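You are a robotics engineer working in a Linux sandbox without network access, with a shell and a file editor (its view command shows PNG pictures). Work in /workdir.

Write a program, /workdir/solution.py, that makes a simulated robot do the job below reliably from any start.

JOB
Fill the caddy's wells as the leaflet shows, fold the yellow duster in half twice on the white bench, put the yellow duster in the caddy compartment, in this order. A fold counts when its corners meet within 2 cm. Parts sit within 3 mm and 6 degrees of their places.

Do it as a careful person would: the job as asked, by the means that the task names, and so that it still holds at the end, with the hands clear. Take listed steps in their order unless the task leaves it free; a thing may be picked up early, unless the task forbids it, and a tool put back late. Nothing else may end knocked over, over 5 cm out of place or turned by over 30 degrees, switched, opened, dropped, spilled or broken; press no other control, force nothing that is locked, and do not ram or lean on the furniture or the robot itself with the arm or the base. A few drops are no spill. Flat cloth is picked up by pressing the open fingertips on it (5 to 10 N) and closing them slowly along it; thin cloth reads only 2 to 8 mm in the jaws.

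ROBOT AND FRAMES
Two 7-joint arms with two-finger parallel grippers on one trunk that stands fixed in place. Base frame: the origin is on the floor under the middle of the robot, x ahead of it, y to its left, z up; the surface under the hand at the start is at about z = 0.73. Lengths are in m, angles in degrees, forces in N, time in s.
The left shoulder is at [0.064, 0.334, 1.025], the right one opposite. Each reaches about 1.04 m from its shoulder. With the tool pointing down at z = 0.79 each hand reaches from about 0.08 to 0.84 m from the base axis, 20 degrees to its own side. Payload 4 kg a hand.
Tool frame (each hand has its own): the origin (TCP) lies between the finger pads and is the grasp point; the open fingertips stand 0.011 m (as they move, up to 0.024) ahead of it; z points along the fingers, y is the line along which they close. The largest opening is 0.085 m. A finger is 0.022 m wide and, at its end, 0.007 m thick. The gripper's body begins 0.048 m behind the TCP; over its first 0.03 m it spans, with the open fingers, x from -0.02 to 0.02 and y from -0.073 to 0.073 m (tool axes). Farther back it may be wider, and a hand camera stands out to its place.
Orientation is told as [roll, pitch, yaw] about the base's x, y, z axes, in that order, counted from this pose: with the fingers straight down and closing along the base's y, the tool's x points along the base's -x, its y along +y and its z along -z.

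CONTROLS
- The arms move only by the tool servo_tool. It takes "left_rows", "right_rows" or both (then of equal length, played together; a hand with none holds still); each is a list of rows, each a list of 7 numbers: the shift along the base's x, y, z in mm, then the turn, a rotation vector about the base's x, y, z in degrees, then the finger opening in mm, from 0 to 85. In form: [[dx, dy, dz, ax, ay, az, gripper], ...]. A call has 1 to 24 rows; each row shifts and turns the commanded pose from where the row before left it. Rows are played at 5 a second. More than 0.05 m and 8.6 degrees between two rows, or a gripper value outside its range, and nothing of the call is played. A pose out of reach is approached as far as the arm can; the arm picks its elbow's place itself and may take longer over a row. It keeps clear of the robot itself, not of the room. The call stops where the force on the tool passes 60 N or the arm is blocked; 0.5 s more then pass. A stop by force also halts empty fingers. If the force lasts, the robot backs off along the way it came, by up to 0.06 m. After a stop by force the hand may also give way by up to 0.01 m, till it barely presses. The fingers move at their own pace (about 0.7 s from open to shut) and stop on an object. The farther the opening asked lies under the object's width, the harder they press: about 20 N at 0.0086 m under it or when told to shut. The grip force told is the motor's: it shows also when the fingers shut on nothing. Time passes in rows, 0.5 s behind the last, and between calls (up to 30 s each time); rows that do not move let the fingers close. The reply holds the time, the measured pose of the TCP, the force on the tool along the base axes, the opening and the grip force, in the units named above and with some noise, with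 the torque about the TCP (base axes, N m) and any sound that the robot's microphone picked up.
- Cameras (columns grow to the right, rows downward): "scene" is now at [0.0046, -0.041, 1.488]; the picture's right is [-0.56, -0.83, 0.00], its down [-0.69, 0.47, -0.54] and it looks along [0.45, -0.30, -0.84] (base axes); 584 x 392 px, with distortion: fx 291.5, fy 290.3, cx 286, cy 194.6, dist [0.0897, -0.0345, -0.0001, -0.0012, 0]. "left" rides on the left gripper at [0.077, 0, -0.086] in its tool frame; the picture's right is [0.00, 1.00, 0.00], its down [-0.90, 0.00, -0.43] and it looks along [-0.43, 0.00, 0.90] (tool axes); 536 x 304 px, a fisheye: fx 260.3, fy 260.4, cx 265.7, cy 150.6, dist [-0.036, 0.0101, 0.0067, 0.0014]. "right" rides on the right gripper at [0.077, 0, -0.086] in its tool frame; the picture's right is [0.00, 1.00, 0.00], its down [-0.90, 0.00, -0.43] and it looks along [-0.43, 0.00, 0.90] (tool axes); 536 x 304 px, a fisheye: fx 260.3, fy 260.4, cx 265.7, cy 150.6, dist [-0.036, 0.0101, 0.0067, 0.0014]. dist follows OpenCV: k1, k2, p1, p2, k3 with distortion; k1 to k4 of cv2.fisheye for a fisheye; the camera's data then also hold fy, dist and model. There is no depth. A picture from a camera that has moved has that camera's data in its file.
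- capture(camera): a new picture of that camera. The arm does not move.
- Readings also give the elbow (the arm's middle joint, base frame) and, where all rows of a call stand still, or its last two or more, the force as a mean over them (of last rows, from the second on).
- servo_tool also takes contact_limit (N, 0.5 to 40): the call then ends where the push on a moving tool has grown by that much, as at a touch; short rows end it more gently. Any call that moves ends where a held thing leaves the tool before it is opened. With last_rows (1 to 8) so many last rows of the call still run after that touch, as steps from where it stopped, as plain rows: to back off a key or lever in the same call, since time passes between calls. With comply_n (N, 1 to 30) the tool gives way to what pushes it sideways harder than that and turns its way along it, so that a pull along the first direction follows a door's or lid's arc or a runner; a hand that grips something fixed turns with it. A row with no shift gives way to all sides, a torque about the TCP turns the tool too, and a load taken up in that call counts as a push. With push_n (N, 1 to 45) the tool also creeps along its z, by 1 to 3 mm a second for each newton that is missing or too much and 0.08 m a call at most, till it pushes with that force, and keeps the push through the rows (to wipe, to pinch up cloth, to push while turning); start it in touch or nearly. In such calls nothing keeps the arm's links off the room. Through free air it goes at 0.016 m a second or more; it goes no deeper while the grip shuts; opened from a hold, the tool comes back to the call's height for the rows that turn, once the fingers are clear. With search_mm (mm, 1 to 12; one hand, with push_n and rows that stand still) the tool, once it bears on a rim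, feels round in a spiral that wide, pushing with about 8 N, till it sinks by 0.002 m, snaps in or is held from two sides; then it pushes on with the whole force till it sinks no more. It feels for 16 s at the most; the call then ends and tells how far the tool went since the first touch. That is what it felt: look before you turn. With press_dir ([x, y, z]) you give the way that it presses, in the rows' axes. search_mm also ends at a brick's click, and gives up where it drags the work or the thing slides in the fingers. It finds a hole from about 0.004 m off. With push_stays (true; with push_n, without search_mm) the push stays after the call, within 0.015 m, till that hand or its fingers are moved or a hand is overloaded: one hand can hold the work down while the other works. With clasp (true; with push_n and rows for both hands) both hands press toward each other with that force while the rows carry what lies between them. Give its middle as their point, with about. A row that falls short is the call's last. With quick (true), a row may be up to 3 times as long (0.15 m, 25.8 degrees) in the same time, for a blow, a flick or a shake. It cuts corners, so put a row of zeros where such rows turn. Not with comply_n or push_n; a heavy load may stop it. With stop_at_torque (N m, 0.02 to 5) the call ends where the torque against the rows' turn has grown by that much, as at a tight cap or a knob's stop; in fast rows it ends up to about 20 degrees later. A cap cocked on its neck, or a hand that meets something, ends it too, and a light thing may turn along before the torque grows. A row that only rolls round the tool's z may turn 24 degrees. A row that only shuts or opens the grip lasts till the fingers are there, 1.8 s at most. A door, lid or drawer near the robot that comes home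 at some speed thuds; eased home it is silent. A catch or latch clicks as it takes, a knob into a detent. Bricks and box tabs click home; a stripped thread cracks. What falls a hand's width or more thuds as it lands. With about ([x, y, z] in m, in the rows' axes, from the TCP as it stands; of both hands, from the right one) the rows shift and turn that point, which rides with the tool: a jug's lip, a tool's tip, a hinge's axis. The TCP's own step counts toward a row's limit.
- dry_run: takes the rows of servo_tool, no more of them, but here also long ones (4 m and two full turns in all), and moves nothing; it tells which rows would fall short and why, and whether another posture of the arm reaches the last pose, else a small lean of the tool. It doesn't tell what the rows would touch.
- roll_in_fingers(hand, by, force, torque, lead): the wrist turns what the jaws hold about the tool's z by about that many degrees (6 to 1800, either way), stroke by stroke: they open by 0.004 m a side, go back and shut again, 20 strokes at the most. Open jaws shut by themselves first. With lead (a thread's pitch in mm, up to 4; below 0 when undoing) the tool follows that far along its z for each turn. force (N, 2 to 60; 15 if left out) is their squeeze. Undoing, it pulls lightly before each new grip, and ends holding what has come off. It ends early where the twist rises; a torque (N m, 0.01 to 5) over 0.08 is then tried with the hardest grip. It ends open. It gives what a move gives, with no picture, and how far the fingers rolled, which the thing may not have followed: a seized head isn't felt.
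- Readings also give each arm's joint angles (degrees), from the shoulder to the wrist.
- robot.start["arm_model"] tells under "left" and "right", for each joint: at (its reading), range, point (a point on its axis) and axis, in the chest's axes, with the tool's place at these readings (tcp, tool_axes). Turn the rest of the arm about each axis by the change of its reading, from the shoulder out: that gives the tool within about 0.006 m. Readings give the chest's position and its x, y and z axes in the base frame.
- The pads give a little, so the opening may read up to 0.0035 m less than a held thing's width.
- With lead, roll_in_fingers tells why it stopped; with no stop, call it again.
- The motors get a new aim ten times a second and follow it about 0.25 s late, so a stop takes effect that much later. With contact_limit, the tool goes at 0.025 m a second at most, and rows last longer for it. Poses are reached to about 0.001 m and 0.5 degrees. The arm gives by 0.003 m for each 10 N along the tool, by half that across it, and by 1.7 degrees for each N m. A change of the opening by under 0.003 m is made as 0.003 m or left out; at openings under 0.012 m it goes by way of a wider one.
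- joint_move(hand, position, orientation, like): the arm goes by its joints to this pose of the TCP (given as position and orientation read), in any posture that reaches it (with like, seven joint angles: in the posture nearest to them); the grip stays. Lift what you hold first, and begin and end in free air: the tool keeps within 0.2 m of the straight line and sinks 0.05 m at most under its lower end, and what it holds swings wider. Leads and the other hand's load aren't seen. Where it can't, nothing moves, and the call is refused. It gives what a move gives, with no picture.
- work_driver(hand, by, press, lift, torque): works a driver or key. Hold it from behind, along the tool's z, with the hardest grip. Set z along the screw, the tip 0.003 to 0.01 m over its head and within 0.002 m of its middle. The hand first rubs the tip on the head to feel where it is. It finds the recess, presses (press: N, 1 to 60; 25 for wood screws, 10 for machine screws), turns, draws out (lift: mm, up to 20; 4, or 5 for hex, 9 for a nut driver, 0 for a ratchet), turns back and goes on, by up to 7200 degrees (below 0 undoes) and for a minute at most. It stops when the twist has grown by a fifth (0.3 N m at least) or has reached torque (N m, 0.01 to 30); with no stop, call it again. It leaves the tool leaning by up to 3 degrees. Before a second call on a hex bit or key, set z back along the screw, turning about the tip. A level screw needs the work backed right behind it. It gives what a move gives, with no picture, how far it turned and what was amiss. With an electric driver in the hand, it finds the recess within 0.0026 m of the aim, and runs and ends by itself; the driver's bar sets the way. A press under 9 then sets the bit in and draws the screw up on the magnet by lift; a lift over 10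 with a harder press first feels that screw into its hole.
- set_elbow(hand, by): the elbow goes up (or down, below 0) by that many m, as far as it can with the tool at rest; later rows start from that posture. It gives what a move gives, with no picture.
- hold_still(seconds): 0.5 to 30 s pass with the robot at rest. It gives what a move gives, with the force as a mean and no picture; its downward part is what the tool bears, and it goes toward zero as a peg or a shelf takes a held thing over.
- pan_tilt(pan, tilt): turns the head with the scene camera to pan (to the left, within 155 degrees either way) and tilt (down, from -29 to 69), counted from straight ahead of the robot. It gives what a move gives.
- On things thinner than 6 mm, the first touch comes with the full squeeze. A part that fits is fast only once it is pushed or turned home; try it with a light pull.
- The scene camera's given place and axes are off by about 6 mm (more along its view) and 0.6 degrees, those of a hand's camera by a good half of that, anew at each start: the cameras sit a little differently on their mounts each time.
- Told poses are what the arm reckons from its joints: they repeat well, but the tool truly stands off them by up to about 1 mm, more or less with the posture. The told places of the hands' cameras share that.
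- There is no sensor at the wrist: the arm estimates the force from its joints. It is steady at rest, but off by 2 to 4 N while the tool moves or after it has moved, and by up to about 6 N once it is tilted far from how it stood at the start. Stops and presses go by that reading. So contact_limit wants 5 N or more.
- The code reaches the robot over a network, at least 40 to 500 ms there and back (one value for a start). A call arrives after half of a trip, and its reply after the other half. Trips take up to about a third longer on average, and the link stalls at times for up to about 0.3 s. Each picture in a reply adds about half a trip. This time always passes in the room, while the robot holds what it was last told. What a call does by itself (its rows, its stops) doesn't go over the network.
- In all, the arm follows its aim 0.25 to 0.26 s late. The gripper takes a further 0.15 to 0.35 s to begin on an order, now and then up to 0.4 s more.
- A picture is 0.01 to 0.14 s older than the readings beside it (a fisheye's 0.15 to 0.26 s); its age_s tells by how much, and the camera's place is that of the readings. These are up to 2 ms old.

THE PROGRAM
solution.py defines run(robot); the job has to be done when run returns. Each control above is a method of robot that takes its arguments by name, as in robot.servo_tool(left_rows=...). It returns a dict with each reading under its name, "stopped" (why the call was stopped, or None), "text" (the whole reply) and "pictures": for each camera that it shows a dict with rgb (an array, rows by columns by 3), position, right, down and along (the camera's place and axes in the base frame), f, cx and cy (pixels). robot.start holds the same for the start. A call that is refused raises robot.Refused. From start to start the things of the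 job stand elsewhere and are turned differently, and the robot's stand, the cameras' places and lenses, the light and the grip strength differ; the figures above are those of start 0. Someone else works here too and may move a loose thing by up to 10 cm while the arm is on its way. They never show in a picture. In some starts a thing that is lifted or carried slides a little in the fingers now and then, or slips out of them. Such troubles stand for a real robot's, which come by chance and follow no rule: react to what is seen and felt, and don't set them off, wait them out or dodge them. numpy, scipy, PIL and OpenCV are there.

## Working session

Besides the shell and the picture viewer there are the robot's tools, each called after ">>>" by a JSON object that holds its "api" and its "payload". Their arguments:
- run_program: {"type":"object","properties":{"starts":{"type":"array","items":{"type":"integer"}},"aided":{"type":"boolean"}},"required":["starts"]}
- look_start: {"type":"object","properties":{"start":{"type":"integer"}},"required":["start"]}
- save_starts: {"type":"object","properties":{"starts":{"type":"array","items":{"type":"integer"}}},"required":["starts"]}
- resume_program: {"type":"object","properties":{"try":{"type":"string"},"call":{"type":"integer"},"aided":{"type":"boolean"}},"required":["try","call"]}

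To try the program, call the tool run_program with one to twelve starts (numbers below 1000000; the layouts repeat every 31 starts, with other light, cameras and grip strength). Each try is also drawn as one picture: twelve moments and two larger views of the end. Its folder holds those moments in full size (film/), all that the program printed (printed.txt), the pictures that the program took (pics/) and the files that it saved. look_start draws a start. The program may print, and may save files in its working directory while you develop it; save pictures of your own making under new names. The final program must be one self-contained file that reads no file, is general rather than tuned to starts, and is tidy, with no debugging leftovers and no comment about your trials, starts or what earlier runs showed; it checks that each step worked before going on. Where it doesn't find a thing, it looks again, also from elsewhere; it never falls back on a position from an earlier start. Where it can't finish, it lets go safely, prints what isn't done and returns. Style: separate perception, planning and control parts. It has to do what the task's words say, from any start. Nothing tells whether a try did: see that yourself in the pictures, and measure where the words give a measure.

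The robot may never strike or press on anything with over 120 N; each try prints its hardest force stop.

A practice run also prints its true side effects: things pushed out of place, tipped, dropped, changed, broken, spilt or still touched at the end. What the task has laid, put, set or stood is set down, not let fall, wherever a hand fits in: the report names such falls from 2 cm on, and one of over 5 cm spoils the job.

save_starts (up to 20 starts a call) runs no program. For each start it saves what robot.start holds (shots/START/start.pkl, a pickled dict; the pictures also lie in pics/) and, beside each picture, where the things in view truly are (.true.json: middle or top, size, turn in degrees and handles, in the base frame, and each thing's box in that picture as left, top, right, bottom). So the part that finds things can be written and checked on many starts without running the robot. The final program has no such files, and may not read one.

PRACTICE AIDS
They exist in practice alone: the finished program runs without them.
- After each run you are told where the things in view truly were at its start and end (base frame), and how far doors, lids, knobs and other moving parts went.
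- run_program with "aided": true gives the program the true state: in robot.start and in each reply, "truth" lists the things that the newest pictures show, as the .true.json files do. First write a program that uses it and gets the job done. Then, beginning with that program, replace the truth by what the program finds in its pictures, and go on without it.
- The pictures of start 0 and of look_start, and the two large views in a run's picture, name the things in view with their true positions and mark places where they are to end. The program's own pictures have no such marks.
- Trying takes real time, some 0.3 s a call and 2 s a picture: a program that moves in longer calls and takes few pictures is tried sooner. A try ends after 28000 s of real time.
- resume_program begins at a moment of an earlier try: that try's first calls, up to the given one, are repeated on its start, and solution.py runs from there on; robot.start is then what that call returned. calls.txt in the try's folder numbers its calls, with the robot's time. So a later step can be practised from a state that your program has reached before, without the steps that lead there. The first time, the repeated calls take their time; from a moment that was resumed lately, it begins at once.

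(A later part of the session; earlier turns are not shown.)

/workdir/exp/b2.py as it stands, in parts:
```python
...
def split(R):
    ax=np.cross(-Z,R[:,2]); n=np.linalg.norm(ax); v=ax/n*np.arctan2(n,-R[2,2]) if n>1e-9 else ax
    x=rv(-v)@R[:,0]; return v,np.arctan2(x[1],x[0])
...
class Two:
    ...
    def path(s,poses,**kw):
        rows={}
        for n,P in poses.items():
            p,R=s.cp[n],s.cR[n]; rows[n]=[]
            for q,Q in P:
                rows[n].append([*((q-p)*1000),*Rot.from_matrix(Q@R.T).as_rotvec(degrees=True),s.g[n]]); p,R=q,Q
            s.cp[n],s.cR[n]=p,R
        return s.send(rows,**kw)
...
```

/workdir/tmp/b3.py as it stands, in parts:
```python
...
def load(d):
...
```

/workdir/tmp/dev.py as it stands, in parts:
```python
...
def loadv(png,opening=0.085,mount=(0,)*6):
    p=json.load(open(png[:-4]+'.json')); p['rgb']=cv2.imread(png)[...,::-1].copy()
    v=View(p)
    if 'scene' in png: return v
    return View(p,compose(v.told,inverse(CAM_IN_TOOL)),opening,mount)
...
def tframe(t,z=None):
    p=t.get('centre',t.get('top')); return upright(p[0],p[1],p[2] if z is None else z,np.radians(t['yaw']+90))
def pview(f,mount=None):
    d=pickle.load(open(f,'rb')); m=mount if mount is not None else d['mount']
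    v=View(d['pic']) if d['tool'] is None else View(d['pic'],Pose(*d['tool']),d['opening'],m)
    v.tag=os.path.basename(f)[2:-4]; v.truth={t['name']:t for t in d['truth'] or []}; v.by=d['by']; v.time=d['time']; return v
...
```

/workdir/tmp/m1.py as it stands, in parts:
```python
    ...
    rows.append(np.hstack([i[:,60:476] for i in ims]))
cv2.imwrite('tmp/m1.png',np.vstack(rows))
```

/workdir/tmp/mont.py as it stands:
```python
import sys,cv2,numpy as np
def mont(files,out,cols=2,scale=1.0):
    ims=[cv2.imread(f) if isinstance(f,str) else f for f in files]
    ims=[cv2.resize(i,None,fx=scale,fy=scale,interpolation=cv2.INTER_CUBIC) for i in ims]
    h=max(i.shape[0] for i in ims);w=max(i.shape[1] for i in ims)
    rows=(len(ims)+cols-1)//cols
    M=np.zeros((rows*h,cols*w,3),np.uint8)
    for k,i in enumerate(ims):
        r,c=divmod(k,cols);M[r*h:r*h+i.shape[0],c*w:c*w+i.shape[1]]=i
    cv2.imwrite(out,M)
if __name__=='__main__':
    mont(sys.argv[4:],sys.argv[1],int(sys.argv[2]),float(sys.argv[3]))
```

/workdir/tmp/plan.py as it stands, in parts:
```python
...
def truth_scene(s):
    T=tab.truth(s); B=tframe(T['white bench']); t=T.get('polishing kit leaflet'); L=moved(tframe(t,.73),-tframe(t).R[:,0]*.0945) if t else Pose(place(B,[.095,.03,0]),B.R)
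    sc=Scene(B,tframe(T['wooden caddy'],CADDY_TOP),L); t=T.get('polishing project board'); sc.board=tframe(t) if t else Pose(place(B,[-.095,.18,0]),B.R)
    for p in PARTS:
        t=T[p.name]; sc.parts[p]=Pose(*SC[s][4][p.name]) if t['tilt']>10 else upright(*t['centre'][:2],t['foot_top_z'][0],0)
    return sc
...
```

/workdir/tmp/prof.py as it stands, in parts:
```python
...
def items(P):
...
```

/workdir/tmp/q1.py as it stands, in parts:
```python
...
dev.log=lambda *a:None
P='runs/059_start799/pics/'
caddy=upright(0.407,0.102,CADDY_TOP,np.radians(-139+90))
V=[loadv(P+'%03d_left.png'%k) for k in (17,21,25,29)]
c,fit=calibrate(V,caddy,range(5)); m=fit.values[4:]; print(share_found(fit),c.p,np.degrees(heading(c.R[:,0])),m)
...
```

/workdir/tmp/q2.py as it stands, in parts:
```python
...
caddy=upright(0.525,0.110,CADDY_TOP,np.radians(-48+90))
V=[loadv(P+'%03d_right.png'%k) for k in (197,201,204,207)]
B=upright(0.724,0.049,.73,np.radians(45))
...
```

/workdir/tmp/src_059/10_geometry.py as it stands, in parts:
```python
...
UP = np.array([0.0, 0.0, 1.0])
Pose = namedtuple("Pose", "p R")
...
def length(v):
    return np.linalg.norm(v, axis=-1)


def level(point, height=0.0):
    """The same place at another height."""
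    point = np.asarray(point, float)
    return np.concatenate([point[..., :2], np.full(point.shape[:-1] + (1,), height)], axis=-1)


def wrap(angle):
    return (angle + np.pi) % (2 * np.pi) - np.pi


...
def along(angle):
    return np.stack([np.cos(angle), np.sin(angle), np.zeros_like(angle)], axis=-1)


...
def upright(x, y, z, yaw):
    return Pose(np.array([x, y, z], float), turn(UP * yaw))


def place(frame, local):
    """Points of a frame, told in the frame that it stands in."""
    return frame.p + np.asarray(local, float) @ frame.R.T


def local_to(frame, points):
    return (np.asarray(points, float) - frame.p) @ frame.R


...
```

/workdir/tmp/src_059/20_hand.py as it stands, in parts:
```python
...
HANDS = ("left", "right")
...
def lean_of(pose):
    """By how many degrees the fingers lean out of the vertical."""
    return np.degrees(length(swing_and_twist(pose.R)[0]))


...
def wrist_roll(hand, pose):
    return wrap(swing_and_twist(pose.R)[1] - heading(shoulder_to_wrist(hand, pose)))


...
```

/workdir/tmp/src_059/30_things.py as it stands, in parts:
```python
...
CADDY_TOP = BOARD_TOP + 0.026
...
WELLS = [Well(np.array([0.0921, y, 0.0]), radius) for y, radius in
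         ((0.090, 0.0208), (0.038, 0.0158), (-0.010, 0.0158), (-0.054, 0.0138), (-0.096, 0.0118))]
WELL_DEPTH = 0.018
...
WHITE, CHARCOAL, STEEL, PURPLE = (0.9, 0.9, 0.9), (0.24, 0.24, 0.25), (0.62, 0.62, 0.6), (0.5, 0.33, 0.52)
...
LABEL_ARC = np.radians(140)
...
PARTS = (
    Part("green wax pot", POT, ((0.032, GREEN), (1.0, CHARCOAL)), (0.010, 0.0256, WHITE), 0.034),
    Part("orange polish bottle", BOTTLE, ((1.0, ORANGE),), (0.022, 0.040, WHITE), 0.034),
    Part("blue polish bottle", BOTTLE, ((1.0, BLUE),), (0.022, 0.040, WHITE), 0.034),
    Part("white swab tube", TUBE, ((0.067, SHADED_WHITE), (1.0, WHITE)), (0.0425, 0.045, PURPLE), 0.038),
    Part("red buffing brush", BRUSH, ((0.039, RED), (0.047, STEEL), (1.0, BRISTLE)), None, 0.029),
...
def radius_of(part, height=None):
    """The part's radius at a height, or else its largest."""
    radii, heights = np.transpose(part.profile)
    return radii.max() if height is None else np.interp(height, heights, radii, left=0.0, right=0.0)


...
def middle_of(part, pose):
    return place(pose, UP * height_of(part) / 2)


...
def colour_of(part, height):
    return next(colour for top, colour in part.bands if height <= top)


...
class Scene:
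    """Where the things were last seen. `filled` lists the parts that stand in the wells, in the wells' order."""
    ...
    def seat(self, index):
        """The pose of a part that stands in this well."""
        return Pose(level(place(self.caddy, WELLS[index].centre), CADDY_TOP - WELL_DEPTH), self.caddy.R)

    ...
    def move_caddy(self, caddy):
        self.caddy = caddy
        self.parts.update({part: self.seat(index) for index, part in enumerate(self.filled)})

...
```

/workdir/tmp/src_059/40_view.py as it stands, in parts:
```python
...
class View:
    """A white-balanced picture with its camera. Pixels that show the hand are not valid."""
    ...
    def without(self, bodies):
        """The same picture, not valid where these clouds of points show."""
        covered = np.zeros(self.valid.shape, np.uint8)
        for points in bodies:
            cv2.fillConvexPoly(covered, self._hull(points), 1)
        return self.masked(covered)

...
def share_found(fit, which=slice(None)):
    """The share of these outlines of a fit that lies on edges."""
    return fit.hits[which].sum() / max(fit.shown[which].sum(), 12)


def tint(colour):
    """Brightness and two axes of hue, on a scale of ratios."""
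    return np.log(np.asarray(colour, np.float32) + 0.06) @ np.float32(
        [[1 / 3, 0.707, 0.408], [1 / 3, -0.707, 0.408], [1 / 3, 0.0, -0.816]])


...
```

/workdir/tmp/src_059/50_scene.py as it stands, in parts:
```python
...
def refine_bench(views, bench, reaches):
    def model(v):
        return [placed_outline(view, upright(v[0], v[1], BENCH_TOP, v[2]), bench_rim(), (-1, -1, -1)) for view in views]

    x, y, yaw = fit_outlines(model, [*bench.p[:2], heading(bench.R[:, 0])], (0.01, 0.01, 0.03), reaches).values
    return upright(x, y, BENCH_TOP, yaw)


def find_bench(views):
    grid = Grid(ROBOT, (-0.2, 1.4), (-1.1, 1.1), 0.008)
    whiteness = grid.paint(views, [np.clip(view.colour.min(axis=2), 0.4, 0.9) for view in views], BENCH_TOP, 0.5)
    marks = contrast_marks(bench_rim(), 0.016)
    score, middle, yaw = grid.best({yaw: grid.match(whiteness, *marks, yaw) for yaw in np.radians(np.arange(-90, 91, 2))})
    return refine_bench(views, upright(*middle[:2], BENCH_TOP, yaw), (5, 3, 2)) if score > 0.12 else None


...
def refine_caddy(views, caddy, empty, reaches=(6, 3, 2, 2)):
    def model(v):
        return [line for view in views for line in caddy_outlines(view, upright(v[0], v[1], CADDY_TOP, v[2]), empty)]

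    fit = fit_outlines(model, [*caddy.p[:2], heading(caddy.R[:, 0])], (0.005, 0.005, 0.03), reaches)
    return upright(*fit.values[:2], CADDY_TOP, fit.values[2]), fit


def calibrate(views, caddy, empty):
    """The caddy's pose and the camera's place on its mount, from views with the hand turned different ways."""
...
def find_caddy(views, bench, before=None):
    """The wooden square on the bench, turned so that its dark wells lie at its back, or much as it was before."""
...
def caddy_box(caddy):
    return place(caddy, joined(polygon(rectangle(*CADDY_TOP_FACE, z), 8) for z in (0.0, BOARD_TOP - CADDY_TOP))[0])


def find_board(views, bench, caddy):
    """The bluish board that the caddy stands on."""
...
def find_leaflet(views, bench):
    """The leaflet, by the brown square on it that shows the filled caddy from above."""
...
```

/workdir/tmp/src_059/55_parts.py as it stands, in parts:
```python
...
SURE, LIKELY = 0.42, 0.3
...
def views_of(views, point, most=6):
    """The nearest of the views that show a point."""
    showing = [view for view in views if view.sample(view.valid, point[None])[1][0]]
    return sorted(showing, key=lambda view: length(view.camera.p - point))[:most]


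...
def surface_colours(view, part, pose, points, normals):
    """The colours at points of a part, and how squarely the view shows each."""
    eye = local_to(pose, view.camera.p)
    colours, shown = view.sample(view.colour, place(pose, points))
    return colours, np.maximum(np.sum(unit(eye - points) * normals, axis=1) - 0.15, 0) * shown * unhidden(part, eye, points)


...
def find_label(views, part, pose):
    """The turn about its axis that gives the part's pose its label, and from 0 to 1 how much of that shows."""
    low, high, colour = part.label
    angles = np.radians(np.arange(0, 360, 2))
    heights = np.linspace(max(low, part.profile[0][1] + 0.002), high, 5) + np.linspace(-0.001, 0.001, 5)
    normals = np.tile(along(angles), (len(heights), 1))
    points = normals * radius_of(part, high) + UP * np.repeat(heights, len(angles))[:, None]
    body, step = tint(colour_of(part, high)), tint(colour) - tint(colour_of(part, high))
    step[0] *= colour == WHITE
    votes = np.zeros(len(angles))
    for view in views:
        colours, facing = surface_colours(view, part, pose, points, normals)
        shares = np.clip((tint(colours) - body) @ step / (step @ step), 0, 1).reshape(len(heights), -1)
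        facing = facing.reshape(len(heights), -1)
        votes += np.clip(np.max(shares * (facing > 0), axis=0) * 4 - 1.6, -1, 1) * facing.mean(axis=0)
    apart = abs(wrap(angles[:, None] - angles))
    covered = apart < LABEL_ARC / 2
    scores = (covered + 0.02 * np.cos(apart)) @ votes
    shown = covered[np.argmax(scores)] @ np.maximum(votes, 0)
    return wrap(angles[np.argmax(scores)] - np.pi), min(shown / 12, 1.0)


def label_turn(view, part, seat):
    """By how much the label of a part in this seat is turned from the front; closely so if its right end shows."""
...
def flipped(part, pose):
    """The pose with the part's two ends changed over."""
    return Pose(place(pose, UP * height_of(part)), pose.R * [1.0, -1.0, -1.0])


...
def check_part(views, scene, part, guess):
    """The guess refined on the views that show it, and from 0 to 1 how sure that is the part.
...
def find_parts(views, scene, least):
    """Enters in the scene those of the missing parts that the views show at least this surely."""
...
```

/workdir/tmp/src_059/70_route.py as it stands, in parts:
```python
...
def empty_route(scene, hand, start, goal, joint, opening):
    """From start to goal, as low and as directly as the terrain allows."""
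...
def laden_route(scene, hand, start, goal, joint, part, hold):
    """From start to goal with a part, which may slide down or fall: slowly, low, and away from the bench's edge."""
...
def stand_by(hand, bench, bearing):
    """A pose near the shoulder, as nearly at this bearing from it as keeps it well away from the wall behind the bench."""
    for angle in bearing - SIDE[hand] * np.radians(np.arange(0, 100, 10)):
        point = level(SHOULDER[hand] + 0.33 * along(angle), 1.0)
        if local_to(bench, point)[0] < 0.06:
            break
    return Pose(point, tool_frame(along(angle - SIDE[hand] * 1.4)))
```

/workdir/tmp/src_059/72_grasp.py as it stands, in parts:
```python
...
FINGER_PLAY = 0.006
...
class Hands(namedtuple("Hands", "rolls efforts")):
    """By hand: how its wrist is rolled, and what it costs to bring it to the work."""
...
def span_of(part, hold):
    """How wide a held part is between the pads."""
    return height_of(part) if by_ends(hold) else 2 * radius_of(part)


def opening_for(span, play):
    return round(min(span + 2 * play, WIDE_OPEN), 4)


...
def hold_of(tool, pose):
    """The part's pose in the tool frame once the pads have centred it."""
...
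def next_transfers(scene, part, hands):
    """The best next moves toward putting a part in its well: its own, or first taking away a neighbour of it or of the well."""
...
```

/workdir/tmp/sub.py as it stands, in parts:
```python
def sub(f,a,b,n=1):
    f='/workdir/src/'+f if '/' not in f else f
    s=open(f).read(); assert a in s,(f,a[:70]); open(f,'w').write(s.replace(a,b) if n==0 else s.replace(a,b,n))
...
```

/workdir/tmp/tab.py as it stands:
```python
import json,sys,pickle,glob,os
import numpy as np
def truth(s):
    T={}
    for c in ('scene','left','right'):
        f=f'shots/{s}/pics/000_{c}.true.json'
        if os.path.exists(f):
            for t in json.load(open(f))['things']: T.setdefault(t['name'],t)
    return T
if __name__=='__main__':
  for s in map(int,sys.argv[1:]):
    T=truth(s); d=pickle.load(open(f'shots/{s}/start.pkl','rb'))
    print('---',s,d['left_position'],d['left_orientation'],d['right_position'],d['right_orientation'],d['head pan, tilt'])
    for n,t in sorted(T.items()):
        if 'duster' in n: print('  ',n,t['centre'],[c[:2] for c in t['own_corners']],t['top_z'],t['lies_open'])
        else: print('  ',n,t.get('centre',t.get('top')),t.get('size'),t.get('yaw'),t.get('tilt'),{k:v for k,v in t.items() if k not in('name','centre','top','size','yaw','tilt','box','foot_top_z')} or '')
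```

```bash
cd /workdir && ls runs/059_start781/pics/*.png | xargs -n1 basename | tr '\n' ' ' | cut -c1-1100; cat > tmp/q4.py <<'EOF'
from plan import *
import dev,glob
dev.log=lambda *a:None
P='runs/059_start781/pics/'; F=sorted(glob.glob(P+'*_left.png'))[1:]
sc=truth_scene(6); V=[loadv(f) for f in F[:4]]
c,fit=calibrate(V,sc.caddy,range(5)); m=fit.values[4:]; print(share_found(fit))
print({p.name:(local_to(sc.bench,q.p)*1000).round() for p,q in sc.parts.items()}); print(local_to(sc.bench,sc.leaflet.p))
true=dict(sc.parts); sc.filled=[PARTS[0]]; sc.move_caddy(sc.caddy); part=PARTS[1]
def show_(sc):
    R=next_transfers(sc,part,Hands({h:0 for h in HANDS},{'left':0,'right':1.5})); print(len(R))
    for t in R[:4]:
        hold=hold_of(t.pick,sc.parts[t.part]); op=opening_for(span_of(t.part,hold),FINGER_PLAY)
        st=stand_by(t.hand,sc.bench,0.0)
        a=empty_route(sc,t.hand,st,t.pick,wrist_roll(t.hand,st),op); b=laden_route(sc,t.hand,t.pick,t.put,wrist_roll(t.hand,t.pick),t.part,hold)
        print('  ',round(t.cost,1),t.part.name,t.to_well,t.hand,round(lean_of(t.pick)),a and len(a),b and len(b))
show_(sc)
for k in range(4,len(F)-1):
    V=[loadv(f,0.085,m) for f in F[k:k+2]]
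    if not 17<=k<=45: continue
    sc.parts=dict(true); sc.move_caddy(sc.caddy); sc.parts.pop(part); find_parts(V,sc,SURE)
    if part in sc.parts: q=sc.parts[part]; print(F[k][-12:],(local_to(sc.bench,middle_of(part,q))*1000).round(1),(q.R[:,2]@sc.bench.R).round(2)); show_(sc)
EOF
PYTHONPATH=tmp:$PYTHONPATH timeout 280 python3 tmp/q4.py
```

```text
000_left.png 000_right.png 000_scene.png 015_left.png 019_left.png 023_left.png 026_left.png 031_left.png 036_left.png 041_left.png 045_left.png 050_left.png 055_left.png 064_left.png 075_left.png 085_left.png 092_left.png 097_left.png 112_left.png 119_left.png 129_left.png 137_left.png 142_left.png 145_left.png 148_left.png 152_left.png 155_left.png 159_left.png 163_left.png 167_left.png 170_left.png 174_left.png 177_left.png 180_left.png 183_left.png 187_left.png 190_left.png 193_left.png 197_left.png 200_left.png 203_left.png 207_left.png 210_left.png 213_left.png 216_left.png 220_left.png 223_left.png 229_left.png 239_left.png 247_left.png 251_left.png 260_right.png 264_right.png 267_right.png 270_right.png 279_right.png 287_right.png 295_right.png 299_right.png 305_right.png 314_right.png 323_right.png 327_right.png 331_right.png 346_right.png 352_right.png 358_right.png 361_right.png 367_right.png 376_right.png 384_right.png 389_right.png 394_right.png 407_right.png 412_right.png 424_right.png 436_left.png 445_left.png 454_left.png 458_left.png 462_left.png 475_left.png 480_lef
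0.9906223358908781
{'green wax pot': array([ 37., 228.,   9.]), 'orange polish bottle': array([44., 38., 15.]), 'blue polish bottle': array([-17.,   6.,   0.]), 'white swab tube': array([117., 315.,   0.]), 'red buffing brush': array([207., 319.,   0.])}
[0.095  0.0297 0.    ]
23
   15.1 blue polish bottle False left 0 14 24
   15.3 blue polish bottle False left 6 15 25
   15.3 blue polish bottle False left 6 14 25
   15.7 blue polish bottle False left 12 14 25
145_left.png [37.8  0.4 14.2] [-0.12 -0.99 -0.02]
23
   15.1 blue polish bottle False left 0 14 24
   15.3 blue polish bottle False left 6 14 27
   15.4 blue polish bottle False left 6 14 22
   15.7 blue polish bottle False left 12 14 21
148_left.png [37.9  0.6 14.2] [-0.12 -0.99 -0.  ]
23
   15.1 blue polish bottle False left 0 14 24
   15.3 blue polish bottle False left 6 14 27
   15.4 blue polish bottle False left 6 14 22
   15.7 blue polish bottle False left 12 14 21
152_left.png [37.8  0.6 14.2] [-0.12 -0.99 -0.  ]
23
   15.1 blue polish bottle False left 0 14 24
   15.3 blue polish bottle False left 6 14 27
   15.4 blue polish bottle False left 6 14 22
   15.7 blue polish bottle False left 12 14 21
155_left.png [37.8 -0.2 16.1] [-0.12 -0.99  0.  ]
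25
   15.1 blue polish bottle False left 0 14 24
   15.4 blue polish bottle False left 6 14 25
   15.4 blue polish bottle False left 6 14 22
   15.7 blue polish bottle False left 12 14 21
159_left.png [37.9 -0.2 15.7] [-0.12 -0.99 -0.01]
25
   15.1 blue polish bottle False left 0 14 24
   15.4 blue polish bottle False left 6 14 25
   15.4 blue polish bottle False left 6 14 22
   15.7 blue polish bottle False left 12 14 25
174_left.png [37.8  1.  13.6] [-0.12 -0.99 -0.01]
23
   15.1 blue polish bottle False left 0 14 24
   15.3 orange polish bottle False left 40 16 28
   15.3 blue polish bottle False left 6 14 27
   15.4 blue polish bottle False left 6 14 22
177_left.png [37.8  0.5 14.3] [-0.12 -0.99 -0.03]
23
   15.1 blue polish bottle False left 0 14 24
   15.3 blue polish bottle False left 6 14 27
   15.4 blue polish bottle False left 6 14 22
   15.7 blue polish bottle False left 12 14 21
180_left.png [38.   0.4 13.7] [-0.12 -0.99 -0.02]
23
   15.1 blue polish bottle False left 0 14 24
   15.3 blue polish bottle False left 6 14 27
   15.4 blue polish bottle False left 6 14 27
   15.7 blue polish bottle False left 12 14 21
183_left.png [38.  -0.  14.9] [-0.12 -0.99  0.  ]
25
   15.1 blue polish bottle False left 0 14 24
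   15.3 blue polish bottle False left 6 14 27
   15.4 blue polish bottle False left 6 14 22
   15.7 blue polish bottle False left 12 14 27
187_left.png [37.7 -0.2 15.7] [-0.12 -0.99 -0.01]
25
   15.1 blue polish bottle False left 0 14 24
   15.4 blue polish bottle False left 6 14 25
   15.4 blue polish bottle False left 6 14 22
   15.7 blue polish bottle False left 12 14 25
200_left.png [38.   0.7 14. ] [-0.12 -0.99  0.  ]
23
   15.1 blue polish bottle False left 0 14 24
   15.3 blue polish bottle False left 6 14 27
   15.4 blue polish bottle False left 6 14 22
   15.7 blue polish bottle False left 12 14 21
203_left.png [38.   0.7 13.8] [-0.12 -0.99 -0.01]
23
   15.1 blue polish bottle False left 0 14 24
   15.3 blue polish bottle False left 6 14 27
   15.4 blue polish bottle False left 6 14 22
   15.7 blue polish bottle False left 12 14 21
207_left.png [38.1  0.8 14.1] [-0.12 -0.99 -0.01]
23
   15.1 blue polish bottle False left 0 14 24
   15.3 blue polish bottle False left 6 14 27
   15.4 blue polish bottle False left 6 14 22
   15.7 blue polish bottle False left 12 14 21
210_left.png [38.   0.1 15.3] [-0.12 -0.99 -0.01]
25
   15.1 blue polish bottle False left 0 14 24
   15.4 blue polish bottle False left 6 14 25
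   15.4 blue polish bottle False left 6 14 22
   15.7 blue polish bottle False left 12 14 25
213_left.png [38.  -0.2 15.5] [-0.12 -0.99 -0.02]
25
   15.1 blue polish bottle False left 0 14 24
   15.4 blue polish bottle False left 6 14 25
   15.4 blue polish bottle False left 6 14 22
   15.7 blue polish bottle False left 12 14 25
```

```bash
cd /workdir && cat > tmp/q5.py <<'EOF'
from plan import *
import dev,glob
dev.log=lambda *a:None
P='runs/059_start781/pics/'; F=sorted(glob.glob(P+'*_left.png'))[1:]
S=[loadv(P+'000_%s.png'%h) for h in ('scene','left','right')]
b=find_bench(S); sc=Scene(b,find_caddy(S,b),find_leaflet(S,b)); V=[loadv(f) for f in F[:4]]
c,fit=calibrate(V,sc.caddy,range(5)); m=fit.values[4:]; sc.move_caddy(c)
V=[loadv(f,0.085,m) for f in F[:10]]; sc.leaflet=find_leaflet(V[:5],sc.bench) or sc.leaflet
pc=[v.without([caddy_box(sc.caddy)]) for v in V]; sc.bench=refine_bench(pc,sc.bench,(16,10,6,3,2)); sc.board=find_board(pc,sc.bench,sc.caddy)
find_parts(V,sc,SURE); T=truth_scene(6)
print({p.name:((local_to(T.bench,q.p)*1000).round(),q.R[2,2].round(2)) for p,q in sc.parts.items()}); print(local_to(T.bench,sc.leaflet.p),local_to(T.bench,sc.bench.p), sc.board and local_to(T.bench,sc.board.p),local_to(T.bench,T.board.p))
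sc.filled=[PARTS[0]]; sc.move_caddy(sc.caddy); part=PARTS[1]
def show_(sc,st):
    R=next_transfers(sc,part,Hands({h:0 for h in HANDS},{'left':0,'right':1.5})); print(len(R))
    for t in R[:4]:
        hold=hold_of(t.pick,sc.parts[t.part]); op=opening_for(span_of(t.part,hold),FINGER_PLAY)
        a=empty_route(sc,t.hand,st,t.pick,wrist_roll(t.hand,st),op); b=laden_route(sc,t.hand,t.pick,t.put,wrist_roll(t.hand,t.pick),t.part,hold)
        print('  ',round(t.cost,1),t.part.name,t.to_well,t.hand,round(lean_of(t.pick)),a and len(a),b and len(b))
show_(sc,loadv(P+'142_left.png').tool)
mont([P+'%03d_left.png'%k for k in (36,41,145,148,229,239,352,358,361) if os.path.exists(P+'%03d_left.png'%k)]+[P+'%03d_right.png'%k for k in (352,358,361)],'tmp/m1.png',3,0.8)
EOF
PYTHONPATH=tmp:$PYTHONPATH timeout 280 python3 tmp/q5.py
```

```text
{'green wax pot': (array([ 36., 228.,   9.]), np.float64(1.0)), 'orange polish bottle': (array([43., 39., 15.]), np.float64(0.01)), 'blue polish bottle': (array([-17.,   5.,   0.]), np.float64(1.0)), 'red buffing brush': (array([207., 319.,   0.]), np.float64(1.0)), 'white swab tube': (array([115., 315.,   0.]), np.float64(1.0))}
[0.0922 0.0297 0.    ] [ 0.0007 -0.0017  0.    ] [-0.0945  0.1798  0.009 ] [-0.094   0.1803  0.004 ]
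23
   15.1 blue polish bottle False left 0 13 24
   15.3 blue polish bottle False left 6 13 27
   15.4 blue polish bottle False left 6 12 27
   15.7 blue polish bottle False left 12 12 26
```

View /workdir/tmp/m1.png

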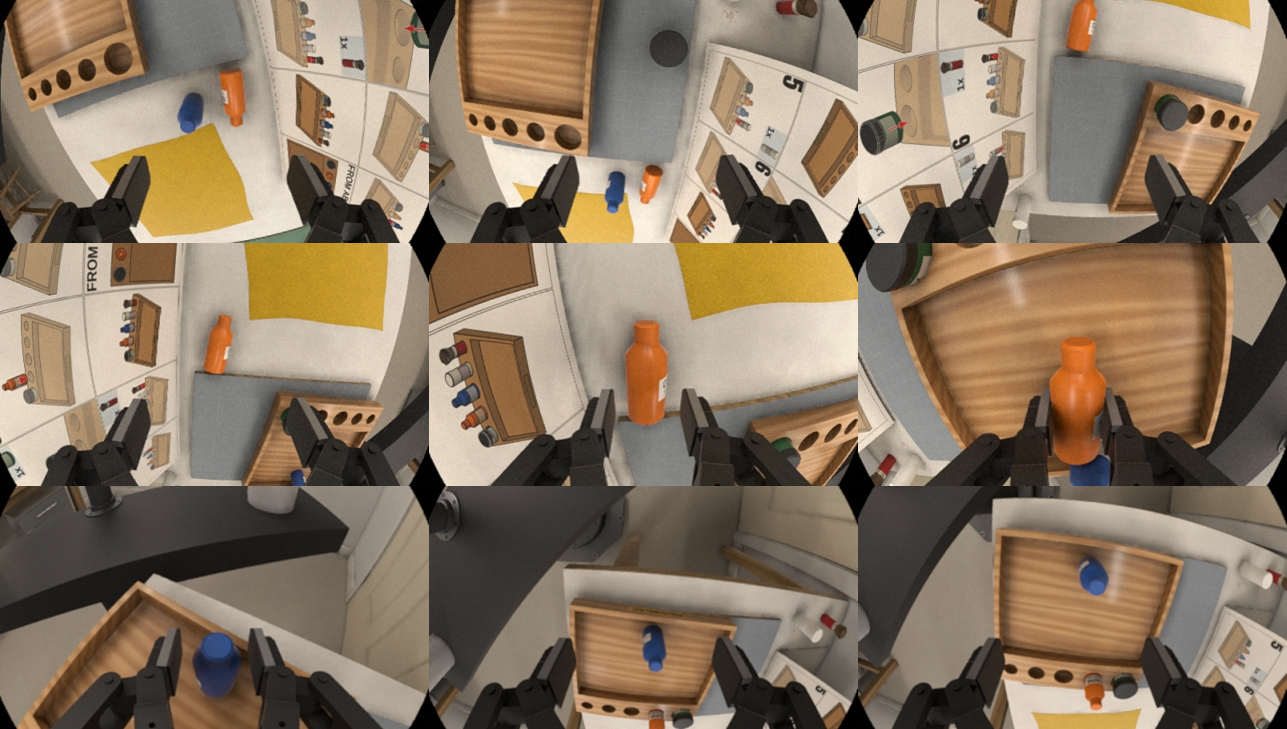

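```bash
cd /workdir && sed -n 28,40p tmp/dev.py; cat > tmp/lab2.py <<'EOF'
from dev import *
import dev,glob,sys
dev.log=lambda *a:None
data=[]
for f in sorted(glob.glob('runs/0[45]*_start*/v_*.pkl')):
    if os.path.getsize(f)<1000: continue
    n=int(os.path.basename(f)[2:5])
    if not 150<n<520: continue
    d=pickle.load(open(f,'rb'))
    if 'label_error' not in d['by'] or 'look_over' not in d['by'] or not d['truth']: continue
    T={t['name']:t for t in d['truth']}
    if 'white swab tube' not in T or 'wooden caddy' not in T: continue
    c=tframe(T['wooden caddy'],CADDY_TOP); seat=Pose(level(place(c,WELLS[3].centre),CADDY_TOP-WELL_DEPTH),c.R)
    t=T['white swab tube']
    if length(np.array(t['centre'][:2])-seat.p[:2])>0.004: continue
    data.append((f,tuple(c),(t['yaw']-T['wooden caddy']['yaw']+180)%360-180))
pickle.dump(data,open('tmp/tubes.pkl','wb')); print(len(data))
EOF
ls -d runs/*/v_000_scene.pkl | cut -d/ -f2 | cut -c1-3 | uniq -c; PYTHONPATH=tmp:$PYTHONPATH timeout 280 python3 tmp/lab2.py
```

```text
def pview(f,mount=None):
    d=pickle.load(open(f,'rb')); m=mount if mount is not None else d['mount']
    v=View(d['pic']) if d['tool'] is None else View(d['pic'],Pose(*d['tool']),d['opening'],m)
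    v.tag=os.path.basename(f)[2:-4]; v.truth={t['name']:t for t in d['truth'] or []}; v.by=d['by']; v.time=d['time']; return v
def run_views(d,mount=None): return [pview(f,mount) for f in sorted(glob.glob(f'/workdir/runs/{d}/v_*.pkl'))]
def starts_of(n): return sorted(int(x.split('start')[1]) for x in glob.glob(f'/workdir/runs/{n}_start*'))
def crop(v,p,r=45,S=4,pts=None,tag=None):
    c=v.project(np.array(p)[None])[0]; im=show(v,S)
    for k,q in enumerate(pts or []):
        if len(q): dots(im,v.project(q),S,[(0,255,0),(0,0,255),(255,0,0),(0,255,255)][k%4],0.8)
    x,y=((c+0.5)*S).astype(int); B=r*S+2000; im=cv2.copyMakeBorder(im,B,B,B,B,0); im=im[y+B-r*S:y+B+r*S,x+B-r*S:x+B+r*S].copy(); cv2.putText(im,tag or v.tag,(5,15),0,0.5,(0,0,255),1); return im
def sheet(ims,n=5,f='/workdir/tmp/a.png'):
    cv2.imwrite(f,np.vstack([np.hstack(ims[i:i+n]+[0*ims[0]]*(n-len(ims[i:i+n]))) for i in range(0,len(ims),n)]))
     12 023
      3 024
      2 025
      8 026
      8 027
      6 028
     12 029
     12 030
     10 031
     10 032
     12 033
     12 034
      6 035
     12 037
     12 038
     12 044
     12 045
     10 046
      6 048
     10 049
     12 050
     12 053
     12 054
     12 055
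     12 057
     12 058
269
```

```bash
cd /workdir && cat > tmp/lab3.py <<'EOF'
from dev import *
import dev,glob,sys
dev.log=lambda *a:None
part=PARTS[3]
def make(least,local):
    def find_label(views, part, pose):
        low, high, colour = part.label
        angles = np.radians(np.arange(0, 360, 2))
        heights = np.r_[np.linspace(max(low, part.profile[0][1] + 0.002), high, 5) + np.linspace(-0.001, 0.001, 5), high+0.008]
        normals = np.tile(along(angles), (len(heights), 1))
        points = normals * radius_of(part, high) + UP * np.repeat(heights, len(angles))[:, None]
        body, step = tint(colour_of(part, high)), tint(colour) - tint(colour_of(part, high))
        step[0] *= colour == WHITE
        votes = np.zeros(len(angles))
        for view in views:
            colours, facing = surface_colours(view, part, pose, points, normals)
            shares = ((tint(colours) - body) @ step / (step @ step)).reshape(len(heights), -1)
            facing = facing.reshape(len(heights), -1)
            shares = np.clip(shares[:-1]-local*shares[-1],0,1); facing=facing[:-1]
            votes += np.clip((np.max(shares * (facing > 0), axis=0)/least-1)*1.6, -1, 1) * facing.mean(axis=0)
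        apart = abs(wrap(angles[:, None] - angles))
        covered = apart < LABEL_ARC / 2
        scores = (covered + 0.02 * np.cos(apart)) @ votes
        shown = covered[np.argmax(scores)] @ np.maximum(votes, 0)
        return wrap(angles[np.argmax(scores)] - np.pi), min(shown / 12, 1.0)
    return find_label
variants=[(0.4,0),(0.3,0),(0.22,0),(0.3,1),(0.22,1),(0.16,1)]
fs=[make(*v) for v in variants]
D=pickle.load(open('tmp/tubes.pkl','rb')); R=[]
def one(v,seat,true):
    o=[]
    for f in fs: dev.find_label=f; o.append((np.degrees(label_turn(v,part,seat))-true+180)%360-180)
    return o
for f,c,true in D[::int(sys.argv[2])][int(sys.argv[1])::2]:
    v=pview(f); c,_=refine_caddy([v],Pose(*c),[4]); seat=Pose(level(place(c,WELLS[3].centre),CADDY_TOP-WELL_DEPTH),c.R)
    o=one(v,seat,true)
    d=pickle.load(open(f,'rb')); pic=dict(d['pic']); pic['rgb']=cv2.GaussianBlur(pic['rgb'],(0,0),0.9); vb=View(pic,Pose(*d['tool']),d['opening'],d['mount'])
    R.append([true]+o+one(vb,seat,true))
pickle.dump(np.array(R),open('tmp/lab3_%s.pkl'%sys.argv[1],'wb'))
if sys.argv[1]=='0':
    P='runs/059_start799/pics/'; m=np.array([-0.0013,0.0028,-0.0043,-0.0021,-0.0039,-0.0008]); c=upright(0.4059,0.1022,CADDY_TOP,np.radians(-48.6))
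    for k in (296,313,331,349,367,384):
        v=loadv(P+'%03d_left.png'%k,0.085,m); c2,_=refine_caddy([v],c,[4]); print(k,np.round(one(v,Pose(level(place(c2,WELLS[3].centre),CADDY_TOP-WELL_DEPTH),c2.R),0)))
EOF
export PYTHONPATH=tmp:$PYTHONPATH OMP_NUM_THREADS=1; timeout 400 python3 tmp/lab3.py 0 1 & timeout 400 python3 tmp/lab3.py 1 1; wait; python3 - <<'EOF'
import pickle,numpy as np
np.set_printoptions(precision=1,suppress=True,linewidth=200)
R=np.vstack([pickle.load(open('tmp/lab3_%d.pkl'%k,'rb')) for k in (0,1)])
for lo,hi in ((-180,-60),(-60,-35),(-35,-8),(-8,8),(8,50),(50,180)):
    k=(R[:,0]>=lo)&(R[:,0]<hi); E=abs(R[k,1:]); print(lo,hi,k.sum()); print('  mean',E.mean(0)); print('  max ',E.max(0))
EOF
```

```text
296 [-94. -16. -16. -16. -16. -16.]
313 [102.  90.  84.  84.  80.  76.]
331 [-101.  -26.  -26.  -26.  -26.  -25.]
349 [94. 88. 84. 84. 80. 74.]
367 [-96. -20. -20. -20. -20. -20.]
384 [98. 90. 84. 84. 80. 76.]
-180 -60 31
  mean [22.6 20.5 20.5 20.5 17.4 17.1 27.1 22.8 20.7 22.6 20.6 17.1]
  max  [58.5 55.5 55.5 55.5 47.9 47.9 68.2 58.3 58.2 58.3 55.7 47.9]
-60 -35 13
  mean [46.6 36.8 15.7 36.6 15.5 15.7 55.7 50.2 27.8 49.9 36.2 15.8]
  max  [64.3 61.9 50.4 61.9 48.  48.  66.4 64.2 56.8 64.2 59.  47.9]
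-35 -8 24
  mean [ 0.7  0.7  0.8  0.8  0.8  0.8 18.5  0.9  1.   0.9  1.   1. ]
  max  [ 2.4  2.5  2.6  2.6  2.6  2.9 79.2  3.6  3.8  3.6  3.8  3.9]
-8 8 116
  mean [0.7 0.7 0.7 0.7 0.7 0.7 2.8 0.9 0.9 0.9 0.9 0.9]
  max  [ 1.9  1.9  1.9  1.9  1.9  1.9 87.2  2.2  2.3  2.2  2.3  2.3]
8 50 24
  mean [0.9 1.  1.1 1.  1.1 1.2 1.5 1.4 1.4 1.3 1.5 1.7]
  max  [2.7 2.8 3.  2.8 3.  3.1 9.5 3.9 4.  4.  4.2 6. ]
50 180 61
  mean [ 6.2  3.2  2.1  3.2  2.1  2.1 11.1  5.6  3.   5.4  2.8  2.3]
  max  [72.2 14.   8.  14.   7.6  6.9 74.3 70.2 15.8 72.2 11.7  7.5]
```

```bash
cd /workdir && cat > tmp/e.py <<'EOF'
from sub import *
sub('src/55_parts.py', '''def find_label(views, part, pose):
    """The turn about its axis that gives the part's pose its label, and from 0 to 1 how much of that shows."""
    low, high, colour = part.label
''', '''def find_label(views, part, pose):
    """The turn about its axis that gives the part's pose its label, and from 0 to 1 how much of that shows.

    A thin stripe is blurred into its ground, so less of its colour will do.
    """
    low, high, colour = part.label
    enough = STRIPE_SHARE if high - low < 0.005 else LABEL_SHARE
''')
sub('src/55_parts.py', '''np.clip(np.max(shares * (facing > 0), axis=0) * 4 - 1.6, -1, 1)''', '''np.clip(1.6 * (np.max(shares * (facing > 0), axis=0) / enough - 1), -1, 1)''')
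EOF
PYTHONPATH=tmp python3 tmp/e.py; sed -n 1,10p src/55_parts.py; cat > tmp/lab4.py <<'EOF'
from plan import *
import dev,glob,sys
dev.log=lambda *a:None; dev.LABEL_SHARE=0.4
part=PARTS[3]; runs=[d for d in sorted(glob.glob('runs/0[345]*_start*')) if os.path.exists(d+'/v_000_scene.pkl')]
ly=[d for d in runs if int(d.split('start')[1].split('_')[0])%31==16]; st=[d for d in runs if d not in ly][-60:]
for d in (ly+st)[int(sys.argv[1])::2]:
    s=int(d.split('start')[1].split('_')[0])%31; sc=truth_scene(s); F=sorted(glob.glob(d+'/v_*.pkl')); D=[pickle.load(open(f,'rb')) for f in F[:16]]
    D=[x for x in D if 'survey' in x['by']]
    if len(D)<8: continue
    m=D[-1]['mount']; o=[]
    for blur in (0,0.9):
        V=[View({**x['pic'],'rgb':cv2.GaussianBlur(x['pic']['rgb'],(0,0),blur) if blur else x['pic']['rgb']},Pose(*x['tool']),x['opening'],m) for x in D]
        pose,score=check_part(V,sc,part,sc.parts[part]); V=views_of(V,middle_of(part,pose))
        for th in (0.4,0.22):
            dev.STRIPE_SHARE=th; o+= [find_label(V,part,q)[1] for q in (pose,flipped(part,pose))]
    print(d[5:],s,round(score,2),np.round(o,2),'BAD' if any(o[k+1]>o[k]+0.1 for k in (2,6)) else '',flush=True)
EOF
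export PYTHONPATH=tmp:$PYTHONPATH OMP_NUM_THREADS=1; timeout 200 python3 tmp/lab4.py 0 > tmp/l0.txt & timeout 200 python3 tmp/lab4.py 1 > tmp/l1.txt; wait; cat tmp/l0.txt tmp/l1.txt | sort -k2,2n | cut -c1-90
```

```text
# --------------------------------------------------------------------------------------
# Perception: the parts
# --------------------------------------------------------------------------------------

SURE, LIKELY = 0.42, 0.3
NO_CURVE = (np.zeros((0, 3)), np.zeros((0, 3)))


def unhidden(part, eye, points):
    """Which points of a part's surface the part itself doesn't hide from an eye in its frame."""
054_start682 0 0.71 [1. 0. 1. 0. 1. 0. 1. 0.] 
050_start652 1 0.65 [1. 0. 1. 0. 0. 0. 1. 0.] 
054_start683 1 0.65 [1. 0. 1. 0. 1. 0. 1. 0.] 
054_start684 2 0.76 [1.   0.   1.   0.   0.92 0.   1.   0.  ] 
054_start685 3 0.71 [1. 0. 1. 0. 1. 0. 1. 0.] 
057_start716 3 0.66 [1. 0. 1. 0. 1. 0. 1. 0.] 
058_start747 3 0.66 [1.   0.   1.   0.   0.67 0.   1.   0.  ] 
054_start686 4 0.66 [0.   0.   0.43 0.   0.   0.   0.   0.  ] 
057_start717 4 0.7 [0.33 0.   0.95 0.   0.   0.   0.65 0.  ] 
058_start748 4 0.74 [0.   0.   0.71 0.   0.   0.   0.23 0.  ] 
053_start656 5 0.76 [0. 0. 0. 0. 0. 0. 0. 0.] 
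053_start626 6 0.75 [0. 0. 0. 0. 0. 0. 0. 0.] 
055_start688 6 0.81 [0. 0. 0. 0. 0. 0. 0. 0.] 
057_start719 6 0.69 [0. 0. 0. 0. 0. 0. 0. 0.] 
054_start689 7 0.62 [0.16 0.   1.   0.   0.   0.   1.   0.  ] 
057_start720 7 0.62 [1. 0. 1. 0. 1. 0. 1. 0.] 
058_start751 7 0.61 [1.   0.   1.   0.   0.17 0.   1.   0.  ] 
054_start690 8 0.65 [0.   0.   1.   0.   0.   0.   0.59 0.  ] 
057_start721 8 0.67 [0.04 0.   0.33 0.   0.   0.   0.15 0.  ] 
053_start660 9 0.78 [0.85 0.   1.   0.   0.32 0.   1.   0.  ] 
054_start692 10 0.72 [0.   0.   1.   0.   0.   0.   0.88 0.  ] 
057_start723 10 0.69 [0.   0.   1.   0.   0.   0.   0.42 0.  ] 
053_start662 11 0.68 [0.68 0.   1.   0.   0.08 0.   1.   0.  ] 
058_start755 11 0.71 [0.27 0.   0.94 0.   0.   0.   0.57 0.  ] 
053_start663 12 0.75 [1. 0. 1. 0. 1. 0. 1. 0.] 
058_start756 12 0.72 [1.   0.   1.   0.   0.63 0.   1.   0.  ] 
053_start664 13 0.68 [0.53 0.   1.   0.   0.   0.   1.   0.  ] 
058_start757 13 0.67 [0.7 0.  1.  0.  0.  0.  1.  0. ] 
054_start696 14 0.64 [1. 0. 1. 0. 1. 0. 1. 0.] 
057_start727 14 0.62 [1. 0. 1. 0. 1. 0. 1. 0.] 
053_start666 15 0.75 [0.93 0.   1.   0.   0.23 0.   1.   0.  ] 
058_start759 15 0.75 [1.   0.   1.   0.   0.72 0.   1.   0.  ] 
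034_start78 16 0.49 [1. 0. 1. 0. 1. 0. 1. 0.] 
045_start450 16 0.65 [1. 0. 1. 0. 1. 0. 1. 0.] 
046_start512 16 0.51 [0.44 0.   1.   0.   0.13 0.   1.   0.  ] 
053_start667 16 0.65 [1. 0. 1. 0. 1. 0. 1. 0.] 
054_start667 16 0.66 [1. 0. 1. 0. 1. 0. 1. 0.] 
054_start699 17 0.75 [0.   0.   0.83 0.   0.   0.   0.41 0.  ] 
057_start730 17 0.78 [0.59 0.   1.   0.   0.04 0.   0.97 0.  ] 
058_start761 17 0.78 [0.   0.   0.74 0.   0.   0.   0.21 0.  ] 
053_start669 18 0.65 [1.   0.   1.   0.   0.54 0.   1.   0.  ] 
058_start762 18 0.61 [1. 0. 1. 0. 1. 0. 1. 0.] 
053_start670 19 0.73 [0. 0. 0. 0. 0. 0. 0. 0.] 
054_start670 19 0.75 [0. 0. 0. 0. 0. 0. 0. 0.] 
055_start701 19 0.68 [0. 0. 0. 0. 0. 0. 0. 0.] 
057_start732 19 0.74 [0. 0. 0. 0. 0. 0. 0. 0.] 
053_start671 20 0.67 [0.   0.   0.   0.   0.   0.   0.   0.05] 
055_start702 20 0.76 [0. 0. 0. 0. 0. 0. 0. 0.] 
057_start733 20 0.76 [0. 0. 0. 0. 0. 0. 0. 0.] 
055_start703 21 0.72 [0. 0. 0. 0. 0. 0. 0. 0.] 
057_start734 21 0.75 [0. 0. 0. 0. 0. 0. 0. 0.] 
055_start704 22 0.64 [0. 0. 0. 0. 0. 0. 0. 0.] 
057_start735 22 0.68 [0. 0. 0. 0. 0. 0. 0. 0.] 
053_start612 23 0.76 [1. 0. 1. 0. 0. 0. 1. 0.] 
058_start767 23 0.79 [1. 0. 1. 0. 0. 0. 1. 0.] 
055_start706 24 0.62 [1. 0. 1. 0. 0. 0. 1. 0.] 
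055_start707 25 0.65 [0. 0. 1. 0. 0. 0. 1. 0.] 
058_start769 25 0.64 [1.   0.   1.   0.   0.62 0.   1.   0.  ] 
055_start708 26 0.54 [1. 0. 1. 0. 0. 0. 1. 0.] 
050_start647 27 0.78 [1. 0. 1. 0. 1. 0. 1. 0.] 
055_start709 27 0.77 [1. 0. 1. 0. 1. 0. 1. 0.] 
058_start771 27 0.77 [1.   0.   1.   0.   0.41 0.   1.   0.  ] 
055_start710 28 0.7 [0. 0. 1. 0. 0. 0. 1. 0.] 
055_start711 29 0.71 [1. 0. 1. 0. 1. 0. 1. 0.] 
055_start712 30 0.78 [1. 0. 1. 0. 1. 0. 1. 0.] 
```

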